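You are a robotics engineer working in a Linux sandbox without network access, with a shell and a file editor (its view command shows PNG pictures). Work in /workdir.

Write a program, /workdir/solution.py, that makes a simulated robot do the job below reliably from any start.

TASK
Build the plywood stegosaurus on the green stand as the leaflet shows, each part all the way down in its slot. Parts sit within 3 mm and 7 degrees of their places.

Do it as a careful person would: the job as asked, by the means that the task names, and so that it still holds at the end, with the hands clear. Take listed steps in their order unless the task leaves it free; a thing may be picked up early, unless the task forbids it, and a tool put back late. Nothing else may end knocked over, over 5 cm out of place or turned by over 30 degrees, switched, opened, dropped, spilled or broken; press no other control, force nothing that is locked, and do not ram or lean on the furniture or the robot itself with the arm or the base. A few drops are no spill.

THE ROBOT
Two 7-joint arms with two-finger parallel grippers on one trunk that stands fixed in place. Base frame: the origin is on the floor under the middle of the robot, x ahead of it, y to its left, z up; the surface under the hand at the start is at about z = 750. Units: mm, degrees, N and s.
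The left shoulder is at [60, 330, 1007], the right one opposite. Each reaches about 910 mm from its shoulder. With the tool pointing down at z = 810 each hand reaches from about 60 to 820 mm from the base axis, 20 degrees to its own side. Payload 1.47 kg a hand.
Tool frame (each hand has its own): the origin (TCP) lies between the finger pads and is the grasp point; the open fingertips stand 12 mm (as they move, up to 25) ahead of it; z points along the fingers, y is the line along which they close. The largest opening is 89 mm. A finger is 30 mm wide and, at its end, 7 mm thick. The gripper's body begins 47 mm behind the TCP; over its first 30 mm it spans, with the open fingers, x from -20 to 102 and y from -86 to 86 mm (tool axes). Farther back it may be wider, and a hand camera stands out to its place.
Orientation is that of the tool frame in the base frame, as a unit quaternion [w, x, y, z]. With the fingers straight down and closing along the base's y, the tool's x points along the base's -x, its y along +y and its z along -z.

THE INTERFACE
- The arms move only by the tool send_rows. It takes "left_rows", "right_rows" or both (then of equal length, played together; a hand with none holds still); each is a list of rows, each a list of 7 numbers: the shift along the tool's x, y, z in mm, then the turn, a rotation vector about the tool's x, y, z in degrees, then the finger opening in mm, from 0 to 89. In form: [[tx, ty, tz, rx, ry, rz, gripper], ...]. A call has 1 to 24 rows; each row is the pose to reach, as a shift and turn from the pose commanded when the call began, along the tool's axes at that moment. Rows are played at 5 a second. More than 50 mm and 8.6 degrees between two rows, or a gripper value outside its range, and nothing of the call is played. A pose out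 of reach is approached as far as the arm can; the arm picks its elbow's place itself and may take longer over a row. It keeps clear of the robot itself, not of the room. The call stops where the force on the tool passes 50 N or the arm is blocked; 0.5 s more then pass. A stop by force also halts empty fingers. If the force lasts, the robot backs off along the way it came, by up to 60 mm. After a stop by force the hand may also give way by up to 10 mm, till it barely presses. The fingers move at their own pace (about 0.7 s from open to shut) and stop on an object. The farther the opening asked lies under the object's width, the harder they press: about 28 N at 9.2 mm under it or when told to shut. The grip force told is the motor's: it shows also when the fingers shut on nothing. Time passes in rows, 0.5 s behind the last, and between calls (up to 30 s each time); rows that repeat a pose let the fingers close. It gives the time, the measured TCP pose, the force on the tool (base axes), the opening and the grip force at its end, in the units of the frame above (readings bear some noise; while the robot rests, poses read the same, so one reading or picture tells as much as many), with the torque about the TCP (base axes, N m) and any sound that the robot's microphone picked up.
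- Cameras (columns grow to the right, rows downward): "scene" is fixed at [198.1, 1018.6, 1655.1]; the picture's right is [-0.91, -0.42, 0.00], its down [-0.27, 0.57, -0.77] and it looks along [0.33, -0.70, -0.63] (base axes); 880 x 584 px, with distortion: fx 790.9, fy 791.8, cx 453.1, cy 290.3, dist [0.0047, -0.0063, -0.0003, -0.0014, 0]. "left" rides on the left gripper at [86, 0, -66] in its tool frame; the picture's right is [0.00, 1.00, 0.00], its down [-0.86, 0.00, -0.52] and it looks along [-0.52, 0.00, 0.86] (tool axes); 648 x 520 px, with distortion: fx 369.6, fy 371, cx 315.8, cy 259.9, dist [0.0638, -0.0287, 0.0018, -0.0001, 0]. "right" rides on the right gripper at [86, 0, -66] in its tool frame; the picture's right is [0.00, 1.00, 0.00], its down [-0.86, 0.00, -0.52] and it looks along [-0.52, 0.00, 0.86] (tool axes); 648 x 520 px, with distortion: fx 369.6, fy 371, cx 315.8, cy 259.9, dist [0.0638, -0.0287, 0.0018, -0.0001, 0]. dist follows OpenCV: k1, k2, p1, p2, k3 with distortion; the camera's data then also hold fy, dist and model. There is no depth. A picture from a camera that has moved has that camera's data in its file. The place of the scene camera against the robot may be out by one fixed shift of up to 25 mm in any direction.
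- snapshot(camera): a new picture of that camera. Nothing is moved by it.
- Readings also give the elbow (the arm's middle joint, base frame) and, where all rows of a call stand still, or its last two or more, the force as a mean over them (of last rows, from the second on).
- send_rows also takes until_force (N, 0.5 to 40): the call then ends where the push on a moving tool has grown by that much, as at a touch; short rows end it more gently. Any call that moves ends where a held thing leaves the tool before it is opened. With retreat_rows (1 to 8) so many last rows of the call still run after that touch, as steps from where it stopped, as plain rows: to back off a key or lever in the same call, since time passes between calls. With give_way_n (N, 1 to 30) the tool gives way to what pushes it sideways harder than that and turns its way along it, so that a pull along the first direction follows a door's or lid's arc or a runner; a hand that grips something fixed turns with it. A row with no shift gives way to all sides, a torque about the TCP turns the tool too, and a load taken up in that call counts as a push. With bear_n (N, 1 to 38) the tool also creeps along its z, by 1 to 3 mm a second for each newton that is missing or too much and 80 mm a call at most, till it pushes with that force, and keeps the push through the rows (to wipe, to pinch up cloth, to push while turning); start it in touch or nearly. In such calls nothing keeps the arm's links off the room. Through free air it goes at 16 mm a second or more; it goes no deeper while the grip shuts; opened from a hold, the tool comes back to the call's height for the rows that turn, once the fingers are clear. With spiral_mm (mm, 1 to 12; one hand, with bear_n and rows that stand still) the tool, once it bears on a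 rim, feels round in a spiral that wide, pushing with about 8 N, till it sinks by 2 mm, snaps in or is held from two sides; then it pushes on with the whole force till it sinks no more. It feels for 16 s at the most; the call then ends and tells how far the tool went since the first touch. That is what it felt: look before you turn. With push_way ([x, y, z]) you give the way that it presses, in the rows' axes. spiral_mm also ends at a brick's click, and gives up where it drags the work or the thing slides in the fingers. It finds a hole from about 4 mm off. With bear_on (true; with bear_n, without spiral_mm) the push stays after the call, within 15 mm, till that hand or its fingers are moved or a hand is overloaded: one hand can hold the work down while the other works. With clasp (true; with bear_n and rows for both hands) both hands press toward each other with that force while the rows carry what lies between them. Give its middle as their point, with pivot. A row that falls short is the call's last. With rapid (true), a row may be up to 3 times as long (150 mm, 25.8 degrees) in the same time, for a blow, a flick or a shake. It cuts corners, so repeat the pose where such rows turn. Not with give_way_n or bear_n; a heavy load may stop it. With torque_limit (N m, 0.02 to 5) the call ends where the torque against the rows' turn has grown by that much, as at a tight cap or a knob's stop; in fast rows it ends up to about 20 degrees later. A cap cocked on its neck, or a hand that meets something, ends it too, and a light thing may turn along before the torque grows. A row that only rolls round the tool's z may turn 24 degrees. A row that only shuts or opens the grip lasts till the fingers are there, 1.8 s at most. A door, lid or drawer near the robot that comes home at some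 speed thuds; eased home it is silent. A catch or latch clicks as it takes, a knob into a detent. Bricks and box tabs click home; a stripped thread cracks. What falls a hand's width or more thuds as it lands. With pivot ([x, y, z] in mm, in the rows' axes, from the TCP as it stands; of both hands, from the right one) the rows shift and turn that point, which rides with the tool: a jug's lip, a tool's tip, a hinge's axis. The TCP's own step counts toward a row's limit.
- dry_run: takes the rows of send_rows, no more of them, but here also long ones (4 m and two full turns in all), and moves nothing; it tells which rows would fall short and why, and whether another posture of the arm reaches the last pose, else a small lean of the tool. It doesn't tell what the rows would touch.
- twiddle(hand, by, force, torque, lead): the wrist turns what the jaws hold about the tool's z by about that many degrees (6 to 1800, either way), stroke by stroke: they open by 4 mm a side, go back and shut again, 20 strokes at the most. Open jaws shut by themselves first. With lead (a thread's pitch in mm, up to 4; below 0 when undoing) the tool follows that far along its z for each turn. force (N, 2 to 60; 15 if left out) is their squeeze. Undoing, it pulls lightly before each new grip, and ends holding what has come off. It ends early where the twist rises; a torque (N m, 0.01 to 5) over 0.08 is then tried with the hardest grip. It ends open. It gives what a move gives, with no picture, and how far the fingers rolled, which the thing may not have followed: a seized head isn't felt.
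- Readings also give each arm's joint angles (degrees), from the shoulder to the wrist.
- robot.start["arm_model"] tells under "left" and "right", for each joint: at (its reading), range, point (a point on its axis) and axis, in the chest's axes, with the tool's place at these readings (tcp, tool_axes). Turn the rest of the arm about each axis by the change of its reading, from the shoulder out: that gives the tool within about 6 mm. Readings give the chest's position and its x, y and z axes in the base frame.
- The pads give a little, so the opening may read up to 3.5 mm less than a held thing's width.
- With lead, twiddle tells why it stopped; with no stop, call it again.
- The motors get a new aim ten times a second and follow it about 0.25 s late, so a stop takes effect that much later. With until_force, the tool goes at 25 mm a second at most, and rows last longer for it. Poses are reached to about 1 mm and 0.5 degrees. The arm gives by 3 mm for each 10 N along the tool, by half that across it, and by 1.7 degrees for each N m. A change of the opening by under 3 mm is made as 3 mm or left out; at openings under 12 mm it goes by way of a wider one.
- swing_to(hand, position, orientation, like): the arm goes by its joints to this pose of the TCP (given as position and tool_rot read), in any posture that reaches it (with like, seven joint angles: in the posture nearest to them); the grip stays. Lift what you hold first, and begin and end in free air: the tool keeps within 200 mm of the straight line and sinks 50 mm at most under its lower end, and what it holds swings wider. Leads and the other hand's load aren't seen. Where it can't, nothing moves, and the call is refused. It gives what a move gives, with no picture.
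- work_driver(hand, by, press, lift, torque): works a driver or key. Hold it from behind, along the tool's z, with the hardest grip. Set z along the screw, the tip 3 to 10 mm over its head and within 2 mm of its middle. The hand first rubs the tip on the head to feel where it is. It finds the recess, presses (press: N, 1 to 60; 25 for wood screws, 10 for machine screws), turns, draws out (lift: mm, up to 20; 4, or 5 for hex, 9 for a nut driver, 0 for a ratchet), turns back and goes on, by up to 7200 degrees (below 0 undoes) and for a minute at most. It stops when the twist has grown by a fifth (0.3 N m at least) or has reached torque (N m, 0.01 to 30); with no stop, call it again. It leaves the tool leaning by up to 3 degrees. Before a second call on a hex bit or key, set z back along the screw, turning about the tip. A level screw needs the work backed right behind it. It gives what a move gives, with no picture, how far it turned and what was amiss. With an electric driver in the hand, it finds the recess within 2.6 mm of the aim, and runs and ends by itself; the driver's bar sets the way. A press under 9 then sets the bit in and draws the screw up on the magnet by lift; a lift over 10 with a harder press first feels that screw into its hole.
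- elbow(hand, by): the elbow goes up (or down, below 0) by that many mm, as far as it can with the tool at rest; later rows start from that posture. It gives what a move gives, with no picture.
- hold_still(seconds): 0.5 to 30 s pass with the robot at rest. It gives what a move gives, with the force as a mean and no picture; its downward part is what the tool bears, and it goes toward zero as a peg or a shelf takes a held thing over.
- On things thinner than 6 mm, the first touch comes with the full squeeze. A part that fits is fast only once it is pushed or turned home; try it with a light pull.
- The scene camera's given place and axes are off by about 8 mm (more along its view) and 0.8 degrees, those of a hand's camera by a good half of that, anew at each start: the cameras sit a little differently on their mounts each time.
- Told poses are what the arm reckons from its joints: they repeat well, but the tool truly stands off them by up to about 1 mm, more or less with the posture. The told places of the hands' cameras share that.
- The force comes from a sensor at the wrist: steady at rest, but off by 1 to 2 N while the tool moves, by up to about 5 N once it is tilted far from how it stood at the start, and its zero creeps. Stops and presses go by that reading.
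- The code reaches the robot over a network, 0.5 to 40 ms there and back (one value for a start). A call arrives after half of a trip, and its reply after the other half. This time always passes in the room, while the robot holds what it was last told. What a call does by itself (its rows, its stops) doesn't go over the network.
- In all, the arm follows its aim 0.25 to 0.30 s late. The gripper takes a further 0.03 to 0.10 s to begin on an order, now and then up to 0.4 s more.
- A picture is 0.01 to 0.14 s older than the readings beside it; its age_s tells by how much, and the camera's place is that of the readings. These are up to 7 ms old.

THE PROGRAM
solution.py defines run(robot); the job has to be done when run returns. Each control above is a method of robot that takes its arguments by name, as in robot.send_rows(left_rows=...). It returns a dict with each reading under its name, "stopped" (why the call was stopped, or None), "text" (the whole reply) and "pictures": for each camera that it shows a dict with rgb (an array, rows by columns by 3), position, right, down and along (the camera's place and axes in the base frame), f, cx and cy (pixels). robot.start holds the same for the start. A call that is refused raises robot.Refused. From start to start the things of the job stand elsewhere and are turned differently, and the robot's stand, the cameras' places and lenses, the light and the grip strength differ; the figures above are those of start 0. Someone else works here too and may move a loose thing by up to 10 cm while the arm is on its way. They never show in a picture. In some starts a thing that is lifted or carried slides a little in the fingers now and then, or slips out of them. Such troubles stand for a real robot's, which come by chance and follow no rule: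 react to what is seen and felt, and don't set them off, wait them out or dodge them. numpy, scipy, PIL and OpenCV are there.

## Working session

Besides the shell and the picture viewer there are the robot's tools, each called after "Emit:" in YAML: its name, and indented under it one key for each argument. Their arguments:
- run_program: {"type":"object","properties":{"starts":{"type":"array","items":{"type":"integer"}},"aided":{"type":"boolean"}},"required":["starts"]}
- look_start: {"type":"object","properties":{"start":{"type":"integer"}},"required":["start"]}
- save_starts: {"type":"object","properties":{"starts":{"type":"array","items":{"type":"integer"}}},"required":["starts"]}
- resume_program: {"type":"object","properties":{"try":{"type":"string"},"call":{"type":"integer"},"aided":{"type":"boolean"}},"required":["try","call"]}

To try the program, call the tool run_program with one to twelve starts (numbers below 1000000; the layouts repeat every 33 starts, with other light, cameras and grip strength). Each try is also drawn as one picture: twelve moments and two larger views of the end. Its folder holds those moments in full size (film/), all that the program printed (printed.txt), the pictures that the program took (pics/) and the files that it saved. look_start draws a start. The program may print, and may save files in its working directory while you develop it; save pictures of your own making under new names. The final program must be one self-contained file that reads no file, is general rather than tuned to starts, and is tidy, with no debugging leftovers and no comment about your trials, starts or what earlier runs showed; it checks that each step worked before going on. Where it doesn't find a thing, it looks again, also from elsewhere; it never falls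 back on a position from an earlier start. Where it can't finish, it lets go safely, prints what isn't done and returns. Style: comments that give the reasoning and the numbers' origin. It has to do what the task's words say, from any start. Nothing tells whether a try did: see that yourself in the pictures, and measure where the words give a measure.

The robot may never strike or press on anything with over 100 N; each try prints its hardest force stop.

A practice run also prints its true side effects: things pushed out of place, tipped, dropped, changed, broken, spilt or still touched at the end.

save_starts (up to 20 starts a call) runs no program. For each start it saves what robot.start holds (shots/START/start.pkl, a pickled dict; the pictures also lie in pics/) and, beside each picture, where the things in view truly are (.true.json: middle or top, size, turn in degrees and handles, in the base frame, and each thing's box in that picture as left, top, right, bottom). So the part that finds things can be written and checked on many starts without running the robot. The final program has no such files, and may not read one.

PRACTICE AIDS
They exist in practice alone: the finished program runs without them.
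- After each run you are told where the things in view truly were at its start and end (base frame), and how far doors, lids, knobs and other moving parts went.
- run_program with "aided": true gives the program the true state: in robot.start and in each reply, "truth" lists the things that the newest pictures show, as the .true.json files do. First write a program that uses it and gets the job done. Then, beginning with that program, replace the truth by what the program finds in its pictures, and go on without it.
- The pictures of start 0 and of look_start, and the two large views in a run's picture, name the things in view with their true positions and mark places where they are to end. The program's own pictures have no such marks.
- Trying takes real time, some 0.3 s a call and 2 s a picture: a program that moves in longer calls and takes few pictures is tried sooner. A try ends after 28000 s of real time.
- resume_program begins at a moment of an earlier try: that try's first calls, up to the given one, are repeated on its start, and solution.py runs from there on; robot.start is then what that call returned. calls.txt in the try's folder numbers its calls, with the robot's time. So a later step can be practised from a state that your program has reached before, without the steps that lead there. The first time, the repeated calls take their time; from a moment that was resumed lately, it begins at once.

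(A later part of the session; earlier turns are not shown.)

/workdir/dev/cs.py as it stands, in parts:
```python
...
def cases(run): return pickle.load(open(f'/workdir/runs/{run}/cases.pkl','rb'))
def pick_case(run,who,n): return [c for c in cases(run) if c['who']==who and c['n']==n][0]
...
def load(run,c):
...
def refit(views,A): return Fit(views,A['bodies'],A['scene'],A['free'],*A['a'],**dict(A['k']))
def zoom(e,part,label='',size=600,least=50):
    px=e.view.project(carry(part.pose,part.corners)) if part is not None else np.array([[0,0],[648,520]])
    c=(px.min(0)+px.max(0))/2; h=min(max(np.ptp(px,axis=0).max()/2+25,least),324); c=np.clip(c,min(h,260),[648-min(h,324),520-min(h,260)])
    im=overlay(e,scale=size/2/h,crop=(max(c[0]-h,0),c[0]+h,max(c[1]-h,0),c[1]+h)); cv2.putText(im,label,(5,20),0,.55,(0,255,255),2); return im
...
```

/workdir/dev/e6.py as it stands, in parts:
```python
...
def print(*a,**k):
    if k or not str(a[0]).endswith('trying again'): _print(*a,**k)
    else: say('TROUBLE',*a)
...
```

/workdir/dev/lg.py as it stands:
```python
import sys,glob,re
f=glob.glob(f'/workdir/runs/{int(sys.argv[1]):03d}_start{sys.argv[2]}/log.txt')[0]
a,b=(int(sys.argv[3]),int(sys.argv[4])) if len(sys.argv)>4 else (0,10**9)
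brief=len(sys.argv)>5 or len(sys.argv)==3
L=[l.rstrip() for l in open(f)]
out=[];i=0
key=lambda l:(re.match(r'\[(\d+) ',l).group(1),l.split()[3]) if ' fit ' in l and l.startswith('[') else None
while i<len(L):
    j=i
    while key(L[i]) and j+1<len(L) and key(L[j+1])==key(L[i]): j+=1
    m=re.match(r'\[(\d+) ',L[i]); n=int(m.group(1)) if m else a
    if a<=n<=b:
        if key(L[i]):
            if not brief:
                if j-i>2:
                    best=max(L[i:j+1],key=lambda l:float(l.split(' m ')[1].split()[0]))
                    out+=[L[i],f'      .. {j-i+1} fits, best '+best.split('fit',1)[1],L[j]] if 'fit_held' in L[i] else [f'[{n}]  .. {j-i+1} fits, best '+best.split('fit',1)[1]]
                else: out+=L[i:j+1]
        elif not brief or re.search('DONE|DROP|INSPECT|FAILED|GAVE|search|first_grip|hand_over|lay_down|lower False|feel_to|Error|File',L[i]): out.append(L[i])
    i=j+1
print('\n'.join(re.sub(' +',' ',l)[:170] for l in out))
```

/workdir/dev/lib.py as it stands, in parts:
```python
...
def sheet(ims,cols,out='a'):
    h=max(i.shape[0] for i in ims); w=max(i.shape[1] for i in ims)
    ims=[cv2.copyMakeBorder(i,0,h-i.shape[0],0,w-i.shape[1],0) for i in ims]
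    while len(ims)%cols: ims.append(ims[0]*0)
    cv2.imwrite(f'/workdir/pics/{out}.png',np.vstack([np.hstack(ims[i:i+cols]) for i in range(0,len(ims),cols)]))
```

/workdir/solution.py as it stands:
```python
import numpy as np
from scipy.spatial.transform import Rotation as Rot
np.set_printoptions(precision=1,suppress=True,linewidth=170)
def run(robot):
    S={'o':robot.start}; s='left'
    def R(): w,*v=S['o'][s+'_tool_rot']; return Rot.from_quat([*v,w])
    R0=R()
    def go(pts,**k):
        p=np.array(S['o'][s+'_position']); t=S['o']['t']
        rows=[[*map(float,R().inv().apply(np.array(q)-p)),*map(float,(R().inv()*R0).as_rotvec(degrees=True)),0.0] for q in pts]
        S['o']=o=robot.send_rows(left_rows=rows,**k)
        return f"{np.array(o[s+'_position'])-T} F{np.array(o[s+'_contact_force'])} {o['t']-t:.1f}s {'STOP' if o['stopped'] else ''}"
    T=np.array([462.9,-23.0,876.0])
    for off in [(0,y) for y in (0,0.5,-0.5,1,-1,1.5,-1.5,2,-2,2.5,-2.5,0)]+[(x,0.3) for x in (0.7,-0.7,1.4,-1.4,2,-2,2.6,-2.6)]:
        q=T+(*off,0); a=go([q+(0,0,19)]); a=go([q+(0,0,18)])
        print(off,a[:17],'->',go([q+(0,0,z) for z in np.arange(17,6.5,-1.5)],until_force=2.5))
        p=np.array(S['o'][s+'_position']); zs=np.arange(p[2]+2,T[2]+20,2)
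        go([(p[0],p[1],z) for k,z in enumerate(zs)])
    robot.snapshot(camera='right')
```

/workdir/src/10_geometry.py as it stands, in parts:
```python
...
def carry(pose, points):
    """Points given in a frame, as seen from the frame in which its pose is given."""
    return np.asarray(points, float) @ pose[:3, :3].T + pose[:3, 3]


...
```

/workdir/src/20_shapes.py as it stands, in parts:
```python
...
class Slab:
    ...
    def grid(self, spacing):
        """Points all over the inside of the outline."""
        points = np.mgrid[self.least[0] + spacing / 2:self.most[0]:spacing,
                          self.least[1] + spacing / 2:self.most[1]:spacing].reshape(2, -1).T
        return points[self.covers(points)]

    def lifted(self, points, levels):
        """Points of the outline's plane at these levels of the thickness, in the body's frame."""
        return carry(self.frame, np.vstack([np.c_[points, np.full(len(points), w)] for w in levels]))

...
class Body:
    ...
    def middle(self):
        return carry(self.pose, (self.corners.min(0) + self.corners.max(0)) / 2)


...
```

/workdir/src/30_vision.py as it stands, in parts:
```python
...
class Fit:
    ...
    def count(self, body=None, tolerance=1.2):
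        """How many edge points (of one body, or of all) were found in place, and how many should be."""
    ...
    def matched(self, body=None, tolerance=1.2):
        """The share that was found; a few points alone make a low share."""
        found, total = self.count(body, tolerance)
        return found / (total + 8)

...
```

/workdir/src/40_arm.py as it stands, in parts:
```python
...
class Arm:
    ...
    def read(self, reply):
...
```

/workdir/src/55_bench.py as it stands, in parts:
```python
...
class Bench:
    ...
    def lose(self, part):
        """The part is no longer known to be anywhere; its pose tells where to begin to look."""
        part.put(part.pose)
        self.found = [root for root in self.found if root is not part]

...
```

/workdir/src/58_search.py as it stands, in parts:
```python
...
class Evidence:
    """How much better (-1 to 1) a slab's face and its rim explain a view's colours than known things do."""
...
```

```bash
cd /workdir && sed -n '/^class Fit/,$p' src/30_vision* && cat dev/e6.py dev/e7.py dev/ed.py dev/build.sh
```

```text
class Fit:
    """Moves the free frames till the bodies' edges match the views.

    free maps each frame to how far it may be off (three shifts and three turns in its own axes,
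    0 for none). The search across the edges narrows from round to round, by reaches (px).
    """

    def __init__(self, views, bodies, scene, free, reaches=(8, 4, 2), spacing=4.0):
        self.frames = list(free)
        self.before = [frame.local.copy() for frame in self.frames]
        self.leeway = np.maximum(np.concatenate([free[frame] for frame in self.frames] + [[]]), 1e-4)
        for reach in reaches:
            self.edges = [Edges(view, bodies, scene, spacing) for view in views]
            for edges in self.edges:
                edges.search(reach)
            for width in (0.6, 0.4, 0.3, 0.25) if self.frames else ():
                self.improve(max(width * reach, 0.6))

    def improve(self, width):
        """One Gauss-Newton step; edge points that miss by much more than width (px) drop out."""
        offsets = [to_step(inverse(old) @ frame.local) for old, frame in zip(self.before, self.frames)]
        self.normal = np.diag(self.leeway ** -2.0)
        pull = self.normal @ np.concatenate(offsets)
        for edges in self.edges:
            misses = edges.misses()
            weight = edges.strength * edges.trust / (1 + (misses / width) ** 2) ** 2 / EDGE_NOISE ** 2
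            slopes = np.hstack([edges.slopes(frame) for frame in self.frames])
            self.normal += slopes.T @ (slopes * weight[:, None])
            pull += slopes.T @ (weight * misses)
        steps = -np.linalg.solve(self.normal, pull).reshape(-1, 6)
        for frame, step in zip(self.frames, steps):
            frame.local = frame.local @ from_step(step)

    def count(self, body=None, tolerance=1.2):
        """How many edge points (of one body, or of all) were found in place, and how many should be."""
        found = total = 0.0
        for edges in self.edges:
            weight = edges.trust * (edges.owner == edges.bodies.index(body) if body else 1)
            found += weight @ ((edges.strength > 0) & (np.abs(edges.misses()) < tolerance))
            total += weight.sum()
        return found, total

    def matched(self, body=None, tolerance=1.2):
        """The share that was found; a few points alone make a low share."""
        found, total = self.count(body, tolerance)
        return found / (total + 8)

    def doubt(self, frame):
        """The standard error of a free frame's six numbers."""
        first = 6 * self.frames.index(frame)
        return np.sqrt(np.diag(np.linalg.inv(self.normal)))[first:first + 6]

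    def undo(self):
        for frame, old in zip(self.frames, self.before):
            frame.local = old.copy()


# ---- dev experiment: the whole job with logging
_F=Fit.__init__
LOUD=False
def _f(s,views,bodies,scene,free,*a,**k):
    _F(s,views,bodies,scene,free,*a,**k)
    import sys
    who=sys._getframe(1).f_code.co_name
    if who in('_fi','_f2'): who=sys._getframe(2).f_code.co_name
    if LOUD and who not in('locate','locate_leaflet') and s.frames and s.frames[-1].slabs and s.frames[-1] in bodies:
        fr,old=s.frames[-1],s.before[-1]
        if who=='check' and s.matched(tolerance=1.8)>0.7 and np.abs(to_step(inverse(old)@fr.local)).max()<1.5: return
        say('    fit',who,len(views),fr.name,to_step(inverse(old)@fr.local) if who!='seek' else P(fr.pose),'m %.2f n%d'%(s.matched(fr),s.count(fr)[1]))
Fit.__init__=_f
def logged(name,show=lambda *a:''):
    f=globals()[name]
    def g(*a,**k):
        c=time.process_time()
        try: out=f(*a,**k)
        except Failed as e: say(' ',name,'FAILED',e); raise
        say(' ',name,show(out,*a),'cpu %.1f'%(time.process_time()-c)); return out
    globals()[name]=g
G=lambda o: o and f'{o[0].tips[:3,3]} z{o[0].tips[:3,2]} x{o[0].tips[:3,0]} w{o[0].width:.0f} lean {o[1]}'
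logged('search',lambda o,b,p: f'{p.name} {P(p.pose)} n {p.pose[:3,1]} mid {p.middle}')
logged('direct_grip',lambda o,b,a,*r: f'{a.side} {G(o)}'); logged('first_grip',lambda o,b,a,*r: f'{a.side} {G(o)}')
logged('pick',lambda o,b,a,*r: f'gap {a.gap}'); logged('hand_over',lambda o,*r: f'{o.side} {o.gap}'); logged('lay_down'); logged('set_in'); logged('sight')
logged('lower',lambda o,a,over,h,e: f'{o} h {h} {to_step(inverse(over(0)@a.held.local)@a.held.pose)} F {a.force} {a.stopped}')
_ft=feel_to
def feel_to(a,g,f):
    o=_ft(a,g,f)
    if o>1.2: say('  feel_to short',o,a.force)
    return o
_fp=fit_part
SKIP=False
def before_step(b,part): pass
def fit_part(b,part,sup,seat):
    say('STEP',part.name); before_step(b,part)
    try: _fp(b,part,sup,seat)
    except Failed as e:
        say('GAVE UP',e)
        if not SKIP or part.name in('hind leg','foreleg','backbone','long rib','short rib'): raise
        if b.holder(part): lay_down(b,b.holder(part))
        GIVEN.append(part); return
    say('DONE',part.name,to_step(inverse(seat)@part.local),P(part.pose))
GIVEN=[]
_ih=is_home
def is_home(p,s,t): return p in GIVEN or _ih(p,s,t)
_in=inspect
def inspect(b):
    _in(b); say('INSPECT',' '.join('%.1f/%.1f'%seat_error(p,t) for p,s,t in STEPS))
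_as=assign
def assign(b):
    global STEPS
    STEPS=_as(b); return STEPS
_print=print
def print(*a,**k):
    if k or not str(a[0]).endswith('trying again'): _print(*a,**k)
    else: say('TROUBLE',*a)
def main(robot):
    global LOUD
    LOUD=True; job(robot)
    if GIVEN: _print('given up',[p.name for p in GIVEN])


# ---- dev experiment: let parts go on purpose on their way, to practise the recovery
SKIP=True; ATTEMPTS=5
DROP={'rows':None}; RNG=None
def before_step(b,part):
    global RNG
    RNG=RNG or np.random.default_rng(int(abs(REC.start['left_position'][0])*10)+SEED)
    DROP['rows']=RNG.uniform(0.1,1) if RNG.random()<CHANCE else None
_play=Arm.play
def _pl(s,poses,**o):
    if s.held and DROP['rows'] and len(poses)>6 and not o:
        poses=poses[:24]; k=int(DROP['rows']*len(poses)); DROP['rows']=None; poses=poses[:k+3]; back=inverse(s.pose); w=s.gap+14
        rows=[[*map(float,to_step(back@p)),float(0 if i<k else w)] for i,p in enumerate(poses)]
        s.read(s.robot.send_rows(**{s.side+'_rows':rows})); say('DROP',s.held.name,s.held.middle); s.opening=w; s.set_fingers(0)
    return _play(s,poses,**o)
Arm.play=_pl
SEED=0; CHANCE=0.45
def edit(f,*pairs):
    s=open(f'/workdir/src/{f}.py').read()
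    for a,b in pairs:
        assert s.count(a)==1,(f,a,s.count(a)); s=s.replace(a,b)
    open(f'/workdir/src/{f}.py','w').write(s)
def swap(f,start,end,new):
    s=open(f'/workdir/src/{f}.py').read(); a=s.index(start); b=s.index(end,a+1) if end else len(s)
    open(f'/workdir/src/{f}.py','w').write(s[:a]+new+s[b:])
#!/bin/bash
# usage: build.sh [extra files...]
cd /workdir; cat src/[0-9]*.py "$@" > solution.py; python3 -m py_compile solution.py && wc -l solution.py; rm -rf __pycache__
```

```bash
cd /workdir && cat src/10_geometry* | sed -n 1,79p && grep -n "def \|^class " src/20_shapes* src/60_stand* && cat dev/harness.py dev/dump.py
```

```text
import contextlib
import copy
import functools
import heapq
import itertools

import cv2
import numpy as np
from scipy import ndimage
from scipy.spatial.distance import cdist
from scipy.spatial.transform import Rotation

# ----------------------------------------------------------------------------------------------
# Poses: 4 x 4 matrices, in mm and degrees
# ----------------------------------------------------------------------------------------------


def shift(x=0.0, y=0.0, z=0.0):
    pose = np.eye(4)
    pose[:3, 3] = x, y, z
    return pose


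def turn(x=0.0, y=0.0, z=0.0):
    """The pose that turns by this rotation vector."""
    pose = np.eye(4)
    pose[:3, :3] = cv2.Rodrigues(np.radians([float(x), float(y), float(z)]))[0]
    return pose


def inverse(pose):
    back = np.eye(4)
    back[:3, :3] = pose[:3, :3].T
    back[:3, 3] = -pose[:3, :3].T @ pose[:3, 3]
    return back


def carry(pose, points):
    """Points given in a frame, as seen from the frame in which its pose is given."""
    return np.asarray(points, float) @ pose[:3, :3].T + pose[:3, 3]


def from_step(step):
    """The pose for six numbers: a shift, then a rotation vector."""
    return shift(*step[:3]) @ turn(*step[3:6])


def to_step(pose):
    return np.r_[pose[:3, 3], Rotation.from_matrix(pose[:3, :3]).as_rotvec(degrees=True)]


def from_axes(position, axes):
    """The pose with these three axes, which are squared up as they come rounded."""
    left, _, right = np.linalg.svd(np.array(axes, float).T)
    pose = shift(*position)
    pose[:3, :3] = left @ right
    return pose


def unit(vectors):
    vectors = np.asarray(vectors, float)
    return vectors / np.maximum(np.linalg.norm(vectors, axis=-1, keepdims=True), 1e-12)


def wrap(angle):
    return (angle + 180.0) % 360.0 - 180.0


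def heading(pose):
    """Where the pose's x axis points, seen from above."""
    return np.degrees(np.arctan2(pose[1, 0], pose[0, 0]))


def distance(a, b):
    """How far two poses are apart, in mm and in degrees."""
    step = to_step(inverse(a) @ b)
    return np.linalg.norm(step[:3]), np.linalg.norm(step[3:])


src/20_shapes.py:30:def cross2(a, b):
src/20_shapes.py:34:def rectangle(x0, x1, y0, y1):
src/20_shapes.py:38:def mirrored(half):
src/20_shapes.py:43:class Slab:
src/20_shapes.py:46:    def __init__(self, outline, low, high, frame, face, side=None):
src/20_shapes.py:57:    def corners(self):
src/20_shapes.py:60:    def rim(self, spacing):
src/20_shapes.py:66:    def grid(self, spacing):
src/20_shapes.py:72:    def lifted(self, points, levels):
src/20_shapes.py:76:    def dots(self):
src/20_shapes.py:81:    def edges_facing(self, eye):
src/20_shapes.py:93:    def covers(self, points):
src/20_shapes.py:100:    def hit(self, eye, rays):
src/20_shapes.py:128:def box(x0, x1, y0, y1, z0, z1, paint):
src/20_shapes.py:132:class Body:
src/20_shapes.py:135:    def __init__(self, name, slabs=(), parent=None, local=np.eye(4)):
src/20_shapes.py:139:    def pose(self):
src/20_shapes.py:142:    def put(self, pose, parent=None):
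src/20_shapes.py:146:    def lineage(self):
src/20_shapes.py:150:    def corners(self):
src/20_shapes.py:154:    def dots(self):
src/20_shapes.py:158:    def middle(self):
src/20_shapes.py:162:def cast(eye, rays, bodies):
src/60_stand.py:13:def stand_pushes():
src/60_stand.py:29:def pushed(motion, length):
src/60_stand.py:36:def stand_room(pose, dots):
src/60_stand.py:42:def work_place(dots):
src/60_stand.py:44:    def demerit(offset):
src/60_stand.py:52:def plan_push(bench, stand, goal, others):
src/60_stand.py:63:    def remaining(pose):
src/60_stand.py:67:    def carry_out(pose, hand, motion, length):
src/60_stand.py:102:def sight_stand(bench, arms, slack):
src/60_stand.py:111:def bring_stand(bench):


import pickle, time, traceback
np.set_printoptions(precision=2,suppress=True,linewidth=200)
class Recorder:
    def __init__(s,robot):
        s.r=robot; s.start=robot.start; s.Refused=robot.Refused; s.log=[]; s.truth=None; s.skip=False; s.t=0
    def __getattr__(s,name):
        def call(**kw):
            try: out=getattr(s.r,name)(**kw)
            except s.Refused as e:
                s.log.append((name,kw,str(e))); raise
            slim=dict(out)
            if 'truth' in out: s.truth=out['truth']
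            s.t=out.get('t',s.t)
            if out.get('pictures'): slim['pictures']={k:dict(v,rgb=None) for k,v in out['pictures'].items()}
            if s.skip: s.skip=False; return out
            s.log.append((name,kw,slim)); return out
        return call
REC=None
LOG=None
def say(*a): print(f'[{len(REC.log)} {REC.t:.0f}s]',*a,file=LOG,flush=True)
def P(T): return np.r_[T[:3,3],to_step(turn(z=-heading(T))@T)[3:5],heading(T)]
job=run
def run(robot):
    global REC,LOG
    if type(robot).__name__!='Replay': LOG=open('log.txt','w')
    REC=Recorder(robot); t0=time.time(); c0=time.process_time()
    try: main(REC)
    except Exception as e: traceback.print_exc(file=LOG); print('ERROR',repr(e))
    finally:
        print('real %.0f cpu %.0f'%(time.time()-t0,time.process_time()-c0))
        if type(robot).__name__!='Replay': pickle.dump((dict(robot.start,pictures={k:dict(v,rgb=None) for k,v in robot.start.get('pictures',{}).items()}),REC.log),open('rec.pkl','wb'))


# ---- dev: record the state before each fit, so that vision can be tried offline
CASES=[]; THE={}
_look=Arm.look
def _lk(s):
    v=_look(s); v.note=(s.side,len(REC.log),s.gap,s.other.pose.copy(),s.other.gap); return v
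Arm.look=_lk
_binit=Bench.__init__
def _bi(s,r): _binit(s,r); THE['b']=s
Bench.__init__=_bi
def _ident(b,views,x):
    if x is None: return None
    if x is b.stand: return ('stand',)
    if x is b.leaflet: return ('leaflet',)
    for n,r in b.racks.items():
        if x is r: return ('rack',n)
    for i,p in enumerate(b.parts):
        if x is p: return ('part',i)
    for n,a in b.arms.items():
        if x is a.tool: return ('tool',n)
        if x is a.mount: return ('mount',n)
    for i,v in enumerate(views):
        if x is v.tool: return ('view',i)
    return ('other',x.name)
def dump_case(who,views,**k):
    b=THE['b']; I=lambda x:_ident(b,views,x)
    if CASES and CASES[-1]['n']==len(REC.log) and CASES[-1]['who']==who and who!='seek': return
    conv=lambda v: I(v) if isinstance(v,Body) else [conv(x) for x in v] if isinstance(v,list) else {I(a):c for a,c in v.items()} if isinstance(v,dict) else v
    CASES.append(dict(who=who,n=len(REC.log),bodies={I(x):(I(x.parent),x.local.copy()) for x in [b.stand,*b.racks.values(),*b.parts]},
        found=conv(b.found),leaflet=b.leaflet and (b.leaflet.local.copy(),b.leaflet.corners[:,0].max()-210),
        arms={n:(a.pose.copy(),a.joints.copy(),a.gap,I(a.held),a.mount.local.copy()) for n,a in b.arms.items()},
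        views=[(v.note,v.told.copy(),v.tool.local.copy()) for v in views],args={a:conv(c) for a,c in k.items()}))
_F0=Fit.__init__
def _f2(s,views,bodies,scene,free,*a,**k):
    import sys
    f=sys._getframe(1)
    while f.f_code.co_name in('_f','_fi'): f=f.f_back
    if f.f_code.co_name not in('seek','locate','locate_leaflet'): dump_case(f.f_code.co_name,views,bodies=list(bodies),scene=list(scene),free=dict(free),a=a,k=tuple(k.items()))
    _F0(s,views,bodies,scene,free,*a,**k)
Fit.__init__=_f2
_seek=seek
def seek(bench,part,views,spot):
    dump_case('seek',views,part=part,spot=spot); return _seek(bench,part,views,spot)
_cm=colour_maps
def colour_maps(views):
    dump_case('survey',views); return _cm(views)
_run=run
def run(robot):
    try: _run(robot)
    finally: pickle.dump(CASES,open('cases.pkl' if type(robot).__name__!='Replay' else os.environ['OUT'],'wb'))
```

```bash
cd /workdir && python3 dev/lg.py 020 13 1770 1850 | cut -c1-200 | head -40; cat dev/cs.py | cut -c1-220; cat dev/evalseek.py | cut -c1-220
```

```text
[1774 2533s] fit recheck 1 skull [-0.11 -0.55 -0.82 0.21 -0.08 -0.26] m 0.90 n111
[1779 2539s] pick gap 15.6 cpu 0.2
[1786 2552s] fit fit_held 1 skull [-0.15 0.03 1.71 -0. -0.35 0. ] m 0.33 n16
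 .. 47 fits, best fit_held 1 skull [ 4.4 -0.07 2.43 0.02 2.16 -0.01] m 0.35 n12
[1786 2552s] fit fit_held 1 skull [-0.02 0. 0.18 -0. -0.09 0. ] m 0.27 n14
[1786 2552s] set_in FAILED the skull doesn't show in the hand
[1786 2552s] TROUBLE the skull doesn't show in the hand; trying again
[1789 2557s] fit fit_held 1 skull [-0.21 0. -0.23 -0. 0.08 -0. ] m 0.30 n15
 .. 47 fits, best fit_held 1 skull [ 2.54 -0.03 1.05 0.01 4.15 -0.01] m 0.37 n11
[1789 2557s] fit fit_held 1 skull [-0.07 0. 0.17 -0. 0.05 -0. ] m 0.30 n15
[1789 2557s] set_in FAILED the skull doesn't show in the hand
[1789 2557s] TROUBLE the skull doesn't show in the hand; trying again
[1791 2560s] fit fit_held 1 skull [-0.15 0. -0.08 -0. 0.25 -0. ] m 0.35 n15
 .. 47 fits, best fit_held 1 skull [ 5.8 -0.03 7.17 0.01 1.28 0.01] m 0.40 n16
[1791 2560s] fit fit_held 1 skull [-0.08 0. 0.11 -0. 0.13 -0. ] m 0.35 n15
[1791 2560s] set_in FAILED the skull doesn't show in the hand
[1791 2560s] TROUBLE the skull doesn't show in the hand; trying again
[1793 2564s] fit fit_held 1 skull [-0.2 0. 0.03 -0. 0.15 -0. ] m 0.38 n16
 .. 47 fits, best fit_held 1 skull [ 0.23 -0.01 -0.04 0. -0.46 0.01] m 0.45 n12
[1793 2564s] fit fit_held 1 skull [-0.09 0. 0.16 -0. 0.07 -0. ] m 0.35 n15
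[1793 2564s] set_in FAILED the skull doesn't show in the hand
[1793 2564s] TROUBLE the skull doesn't show in the hand; trying again
[1797 2576s] lay_down cpu 0.2
[1826] .. 6 fits, best seek 4 skull [ 396.57 -172.53 750.24 0.01 0.39 4.04] m 0.95 n219
[1826 2628s] search skull [ 396.57 -172.53 750.24 0.01 0.39 4.04] n [-0.07 1. 0. ] mid [ 407.93 -171.73 762.16] cpu 19.8
[1826 2628s] direct_grip right [-10. 0. 2.] z[ 0. 0. -1.] x[1. 0. 0.] w16 lean 0 cpu 0.2
[1826 2628s] pick FAILED the right hand didn't get through
[1826 2628s] TROUBLE the right hand didn't get through; trying again
[1826 2628s] GAVE UP the skull can't be got into its place
[1846 2672s] fit inspect 4 backbone [ 0.24 0.64 -0.7 0.17 0.04 0.07] m 0.81 n414
[1846 2672s] INSPECT 0.4/0.1 0.4/0.1 0.1/0.2 0.2/0.4 0.7/0.1 0.2/0.8 1.3/2.2 0.8/3.6 0.4/0.2 0.2/0.4 0.2/0.3 0.4/0.5 1018.7/109.8 0.3/0.7 0.3/0.4 0.4/1.8 0.4/1.2 0.3/0.8 
"""exec: C=cases(run); b,views,args=load(run,case)"""
exec(open('/workdir/dev/lib.py').read())
import functools as _ft
@_ft.cache
def record(run):
    start,log=pickle.load(open(f'/workdir/runs/{run}/rec.pkl','rb'))
    pics=sorted(f for f in glob.glob(f'/workdir/runs/{run}/pics/*.png') if not os.path.basename(f).startswith('000')); pics.sort(key=lambda f:int(os.path.basename(f).split('_')[0]))
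    ns=[i+1 for i,l in enumerate(log) if l[0]=='snapshot']; pics=pics[len(pics)-len(ns):]
    return start,log,dict(zip(ns,pics))
@_ft.cache
def cases(run): return pickle.load(open(f'/workdir/runs/{run}/cases.pkl','rb'))
def pick_case(run,who,n): return [c for c in cases(run) if c['who']==who and c['n']==n][0]
def picture(run,n):
    start,log,pics=record(run); (p,)=log[n-1][2]['pictures'].values(); return dict(p,rgb=cv2.imread(pics[n])[:,:,::-1].copy())
def load(run,c):
    start,log,pics=record(run)
    class R: pass
    r=R(); r.start=start; b=Bench(r); views=[]
    if c['leaflet']: b.leaflet=Body('leaflet',leaflet_slabs(c['leaflet'][1]),local=c['leaflet'][0])
    def B(i):
        if i is None: return None
        return {'stand':lambda:b.stand,'leaflet':lambda:b.leaflet,'rack':lambda:b.racks[i[1]],'part':lambda:b.parts[i[1]],'tool':lambda:b.arms[i[1]].tool,'mount':lambda:b.arms[i[1]].mount,'view':lambda:views[i[1]].tool}[
    for n,(pose,j,gap,held,mount) in c['arms'].items():
        a=b.arms[n]; a.pose=pose; a.tool.local=pose; a.joints=j; a.gap=gap; a.held=B(held); a.mount.local=mount.copy()
    for (side,n,gap,opose,ogap),told,tool in c['views']:
        a=b.arms[side]; v=View(picture(run,n),told,a.mount); v.tool.local=tool.copy(); v.n=n; v.side=side
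        keep=a.gap,a.other.gap; a.gap,a.other.gap=gap,ogap
        v.hands=[a.shape(v.tool,own=True),a.other.shape(Body('tool',local=opose))]; a.gap,a.other.gap=keep; views.append(v)
    for i,(p,local) in c['bodies'].items(): B(i).parent=B(p) if p is None or p[0]!='other' else None; B(i).local=local.copy()
    b.found=[B(i) for i in c['found']]
    A=dict(c['args'])
    for k in('bodies','scene'):
        if k in A: A[k]=[B(i) for i in A[k]]
    if 'free' in A: A['free']={B(i):l for i,l in A['free'].items()}
    if 'part' in A: A['part']=B(A['part'])
    return b,views,A
def refit(views,A): return Fit(views,A['bodies'],A['scene'],A['free'],*A['a'],**dict(A['k']))
def zoom(e,part,label='',size=600,least=50):
    px=e.view.project(carry(part.pose,part.corners)) if part is not None else np.array([[0,0],[648,520]])
    c=(px.min(0)+px.max(0))/2; h=min(max(np.ptp(px,axis=0).max()/2+25,least),324); c=np.clip(c,min(h,260),[648-min(h,324),520-min(h,260)])
    im=overlay(e,scale=size/2/h,crop=(max(c[0]-h,0),c[0]+h,max(c[1]-h,0),c[1]+h)); cv2.putText(im,label,(5,20),0,.55,(0,255,255),2); return im
def view_at(run,b,n):
    start,log,pics=record(run); side=log[n-1][1]['camera']; rep=log[n-2][2]
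    for a in b.arms.values(): a.held=None; a.read(rep)
    a=b.arms[side]; v=View(picture(run,n),a.pose,a.mount); v.n=n; v.side=side
    v.hands=[a.shape(v.tool,own=True),a.other.shape(Body('tool',local=a.other.pose))]; return v
def evpic(v,slab,scene):
    ev=Evidence(v,slab,scene); up=lambda a:cv2.resize(np.clip(a,0,1).astype(np.float32),None,fx=2,fy=2,interpolation=0)[...,None]
    return (v.rgb*(1-up(ev.scores.max(0)))+up(ev.scores[0])*(255,0,255)+up(ev.scores[1])*(0,255,255)).clip(0,255).astype(np.uint8)[::-1,::-1,::-1].copy(),ev
def P(T): return np.r_[T[:3,3],to_step(turn(z=-heading(T))@T)[3:5],heading(T)]
def steps_of(b):
    return assign(b)
def shots(run,ns,cols=3,scale=1.0,out='a',crop=None):
    ims=[]
    for n in ns:
        im=picture(run,n)['rgb'][::-1,::-1,::-1].copy()
        if crop: im=im[crop[2]:crop[3],crop[0]:crop[1]]
        im=cv2.resize(im,None,fx=scale,fy=scale,interpolation=cv2.INTER_CUBIC if scale>1 else cv2.INTER_AREA); cv2.putText(im,str(n),(5,20),0,.6,(0,255,255),2); ims.append(im)
    sheet(ims,cols,out)
def calls(run,a,b):
    start,log,pics=record(run)
    for n in range(a,b+1):
        nm,kw,out=log[n-1]
        if isinstance(out,str): print(n,nm,'REFUSED',out[:80]); continue
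        if nm=='snapshot': print(n,'snap',kw['camera']); continue
        if nm=='hold_still': continue
        s=kw.get('hand') or ('left' if 'left_rows' in kw else 'right')
        print(n,nm[:5],s[0],len(kw.get(s+'_rows',[])),kw.get('until_force',''),out[s+'_position'],out[s+'_finger_gap'],out[s+'_contact_force'],'STOP '+out['stopped'][8:50] if out.get('stopped') else '')
"""evalseek RUN:n[,n] ... : re-run recorded searches, draw the evidence and the result"""
exec(open('/workdir/dev/cs.py').read())
ims=[]; SZ=int(os.environ.get('SZ',300)); NV=5
for arg in sys.argv[1:]:
    r,ns=arg.split(':')
    for n in ns.split(','):
        c=pick_case(r,'seek',int(n)); b,views,A=load(r,c); part=A['part']; t=time.time()
        ok=seek(b,part,views,A['spot']); f=Fit(views,[part],b.things,{},(2,),spacing=3)
        print(r,n,part.name,ok,'m %.2f'%f.matched(),part.middle,part.pose[:3,1],'%.1fs'%(time.time()-t))
        b.lose(part); row=[]
        for e in f.edges:
            if os.environ.get('EV'):
                ev=Evidence(e.view,part.slabs[0],b.obstacles); up=lambda a:cv2.resize(np.clip(a,0,1).astype(np.float32),None,fx=2,fy=2,interpolation=0)[...,None]
                e.view.rgb=(e.view.rgb*(1-up(ev.scores.max(0)))+up(ev.scores[0])*(255,0,255)+up(ev.scores[1])*(0,255,255)).clip(0,255).astype(np.uint8)
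            row.append(zoom(e,part if ok else None,f'{r[-2:]}:{n} {part.name} {f.matched():.2f}' if not row else '',size=SZ,least=70))
        ims+=(row+[row[0]*0]*NV)[:NV]
sheet(ims,NV)
```

```bash
cd /workdir && cat > /tmp/t.py <<'E'
exec(open('/workdir/dev/cs.py').read())
run='020_start13'
ims=[]
for n in (1786,):
    c=pick_case(run,'fit_held',n); b,views,A=load(run,c); f=refit(views,A); part=b.parts[-1]
    for e in f.edges: ims.append(zoom(e,part,f'{n} {f.matched(part):.2f}',size=500,least=60)); ims.append(zoom(e,None,'',size=500))
    print(f.count(part), part.local, views[0].told)
sheet(ims,2)
E
OMP_NUM_THREADS=1 python3 /tmp/t.py; grep -n "STEP skull" -A14 runs/020_start*/log.txt | grep "fit_held [12] skull" | cut -c1-130 | head -20
```

```text
(np.float64(8.0), np.float64(16.0)) [[ 0.99 -0.    0.17 -1.24]
 [-0.   -1.   -0.   -0.03]
 [ 0.17  0.   -0.99 31.57]
 [ 0.    0.    0.    1.  ]] [[ -0.64   0.69   0.34 310.9 ]
 [  0.6    0.73  -0.34 -18.4 ]
 [ -0.48  -0.01  -0.87 997.3 ]
 [  0.     0.     0.     1.  ]]
runs/020_start13/log.txt-811-[1786 2552s]     fit fit_held 1 skull [-0.15  0.03  1.71 -0.   -0.35  0.  ] m 0.33 n16
runs/020_start13/log.txt-812-[1786 2552s]     fit fit_held 1 skull [-0.21  0.02  1.73 -0.01 -0.22  0.  ] m 0.33 n13
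```

View /workdir/pics/a.png

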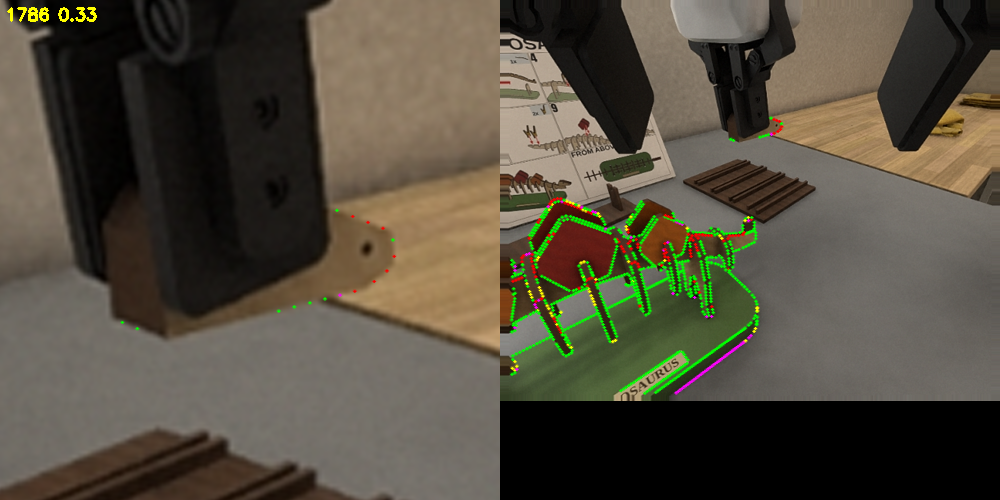

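```bash
cd /workdir && cat > dev/evalsup.py <<'E'
exec(open('/workdir/dev/cs.py').read())
rows=[]
for st in sys.argv[1:]:
    run=st; C=cases(run)
    for i,c in enumerate(C[:-1]):
        if c['who']!='seek': continue
        pid=c['args']['part']; nx=C[i+1]
        if pid not in nx['found']: continue
        b,views,A=load(run,c); part=A['part']; b.lose(part)
        ev=[Evidence(v,part.slabs[0],b.obstacles) for v in views]
        part.local=nx['bodies'][pid][1]; s=part.slabs[0]
        pts=carry(part.pose,s.lifted(s.grid(3),[0]))
        sc=sorted((e.at(pts).max(0).mean() for e in ev),reverse=True)
        f=Fit(views,[part],b.things,{},(2,),spacing=3)
        dots=np.vstack([carry(x.pose,x.dots) for x in b.things]); near=(cdist(pts,dots).min(1)<4).mean()
        rows.append((np.mean(sc[:3]),f'{run[4:]}:{c["n"]} {part.name} m{f.matched():.2f} near{near:.2f} {np.round(sc,2)} {part.middle.round()}'))
for r in sorted(rows)[:11]: print('%.2f'%r[0],r[1])
print(len(rows),np.percentile([r[0] for r in rows],[25,50,75]))
E
(OMP_NUM_THREADS=1 python3 dev/evalsup.py 020_start{4,5,7,8,9} > /tmp/a.txt 2>&1 &  OMP_NUM_THREADS=1 python3 dev/evalsup.py 020_start{10,11,12,13,14} > /tmp/b.txt 2>&1; wait); cat /tmp/a.txt /tmp/b.txt
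```

```text
-0.02 start4:1103 spikes m0.43 near0.58 [-0.01 -0.02 -0.04 -0.06 -0.15] [ 712. -295.  766.]
-0.00 start5:500 long rib m0.52 near0.00 [ 0.    0.   -0.   -0.05 -0.1 ] [675. 495. 803.]
-0.00 start9:579 plain rib m0.72 near0.72 [ 0.    0.   -0.   -0.13 -0.14] [430.  33. 819.]
0.00 start8:880 short rib m0.55 near0.00 [ 0.    0.    0.    0.   -0.28] [675. 426. 791.]
0.28 start4:526 short rib m0.84 near0.02 [0.84 0.   0.   0.   0.  ] [809. 491. 762.]
0.33 start8:530 short rib m0.55 near0.05 [0.86 0.13 0.   0.   0.  ] [739. 359. 777.]
0.46 start8:35 skull m0.81 near0.15 [0.51 0.49 0.37 0.36 0.35] [ 540. -302.  770.]
0.50 start4:1274 large plate m0.90 near0.00 [0.55 0.52 0.43 0.14 0.08] [559. -34. 754.]
0.56 start9:317 backbone m0.97 near0.00 [0.95 0.71 0.   0.   0.  ] [592.  97. 753.]
0.64 start4:1569 small plate m0.88 near0.00 [0.73 0.64 0.56 0.55 0.09] [561. -71. 753.]
0.65 start7:218 foreleg m0.90 near0.11 [0.7  0.66 0.58 0.57 0.54] [679. 432. 811.]
40 [0.65 0.84 0.92]
0.19 start13:896 short rib m0.50 near0.00 [0.26 0.15 0.15 0.   0.  ] [671. 153. 785.]
0.44 start12:37 skull m0.83 near0.15 [0.57 0.38 0.37 0.36 0.28] [ 546. -266.  770.]
0.44 start10:37 skull m0.82 near0.15 [0.49 0.48 0.37 0.35 0.31] [ 588. -222.  770.]
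0.47 start13:1042 wide ring m0.89 near0.19 [0.82 0.3  0.28 0.27 0.18] [444. 154. 849.]
0.61 start13:1455 large plate m0.95 near0.00 [0.64 0.64 0.55 0.12 0.  ] [308. 175. 753.]
0.65 start10:220 foreleg m0.89 near0.07 [0.82 0.65 0.47 0.37 0.33] [660. 438. 788.]
0.67 start13:1635 small plate m0.92 near0.00 [0.84 0.77 0.39 0.27 0.19] [540. -37. 753.]
0.68 start13:279 foreleg m0.92 near0.19 [0.82 0.68 0.54 0.52 0.28] [701. 418. 810.]
0.76 start11:349 foreleg m0.97 near0.19 [0.78 0.77 0.73 0.61 0.35] [512.  41. 753.]
0.80 start12:626 short rib m0.95 near0.00 [ 0.84  0.8   0.76  0.7  -0.29] [348. 338. 753.]
0.82 start14:35 skull m0.87 near0.04 [0.83 0.82 0.8  0.05 0.01] [ 709. -254.  767.]
28 [0.68 0.88 0.96]
```

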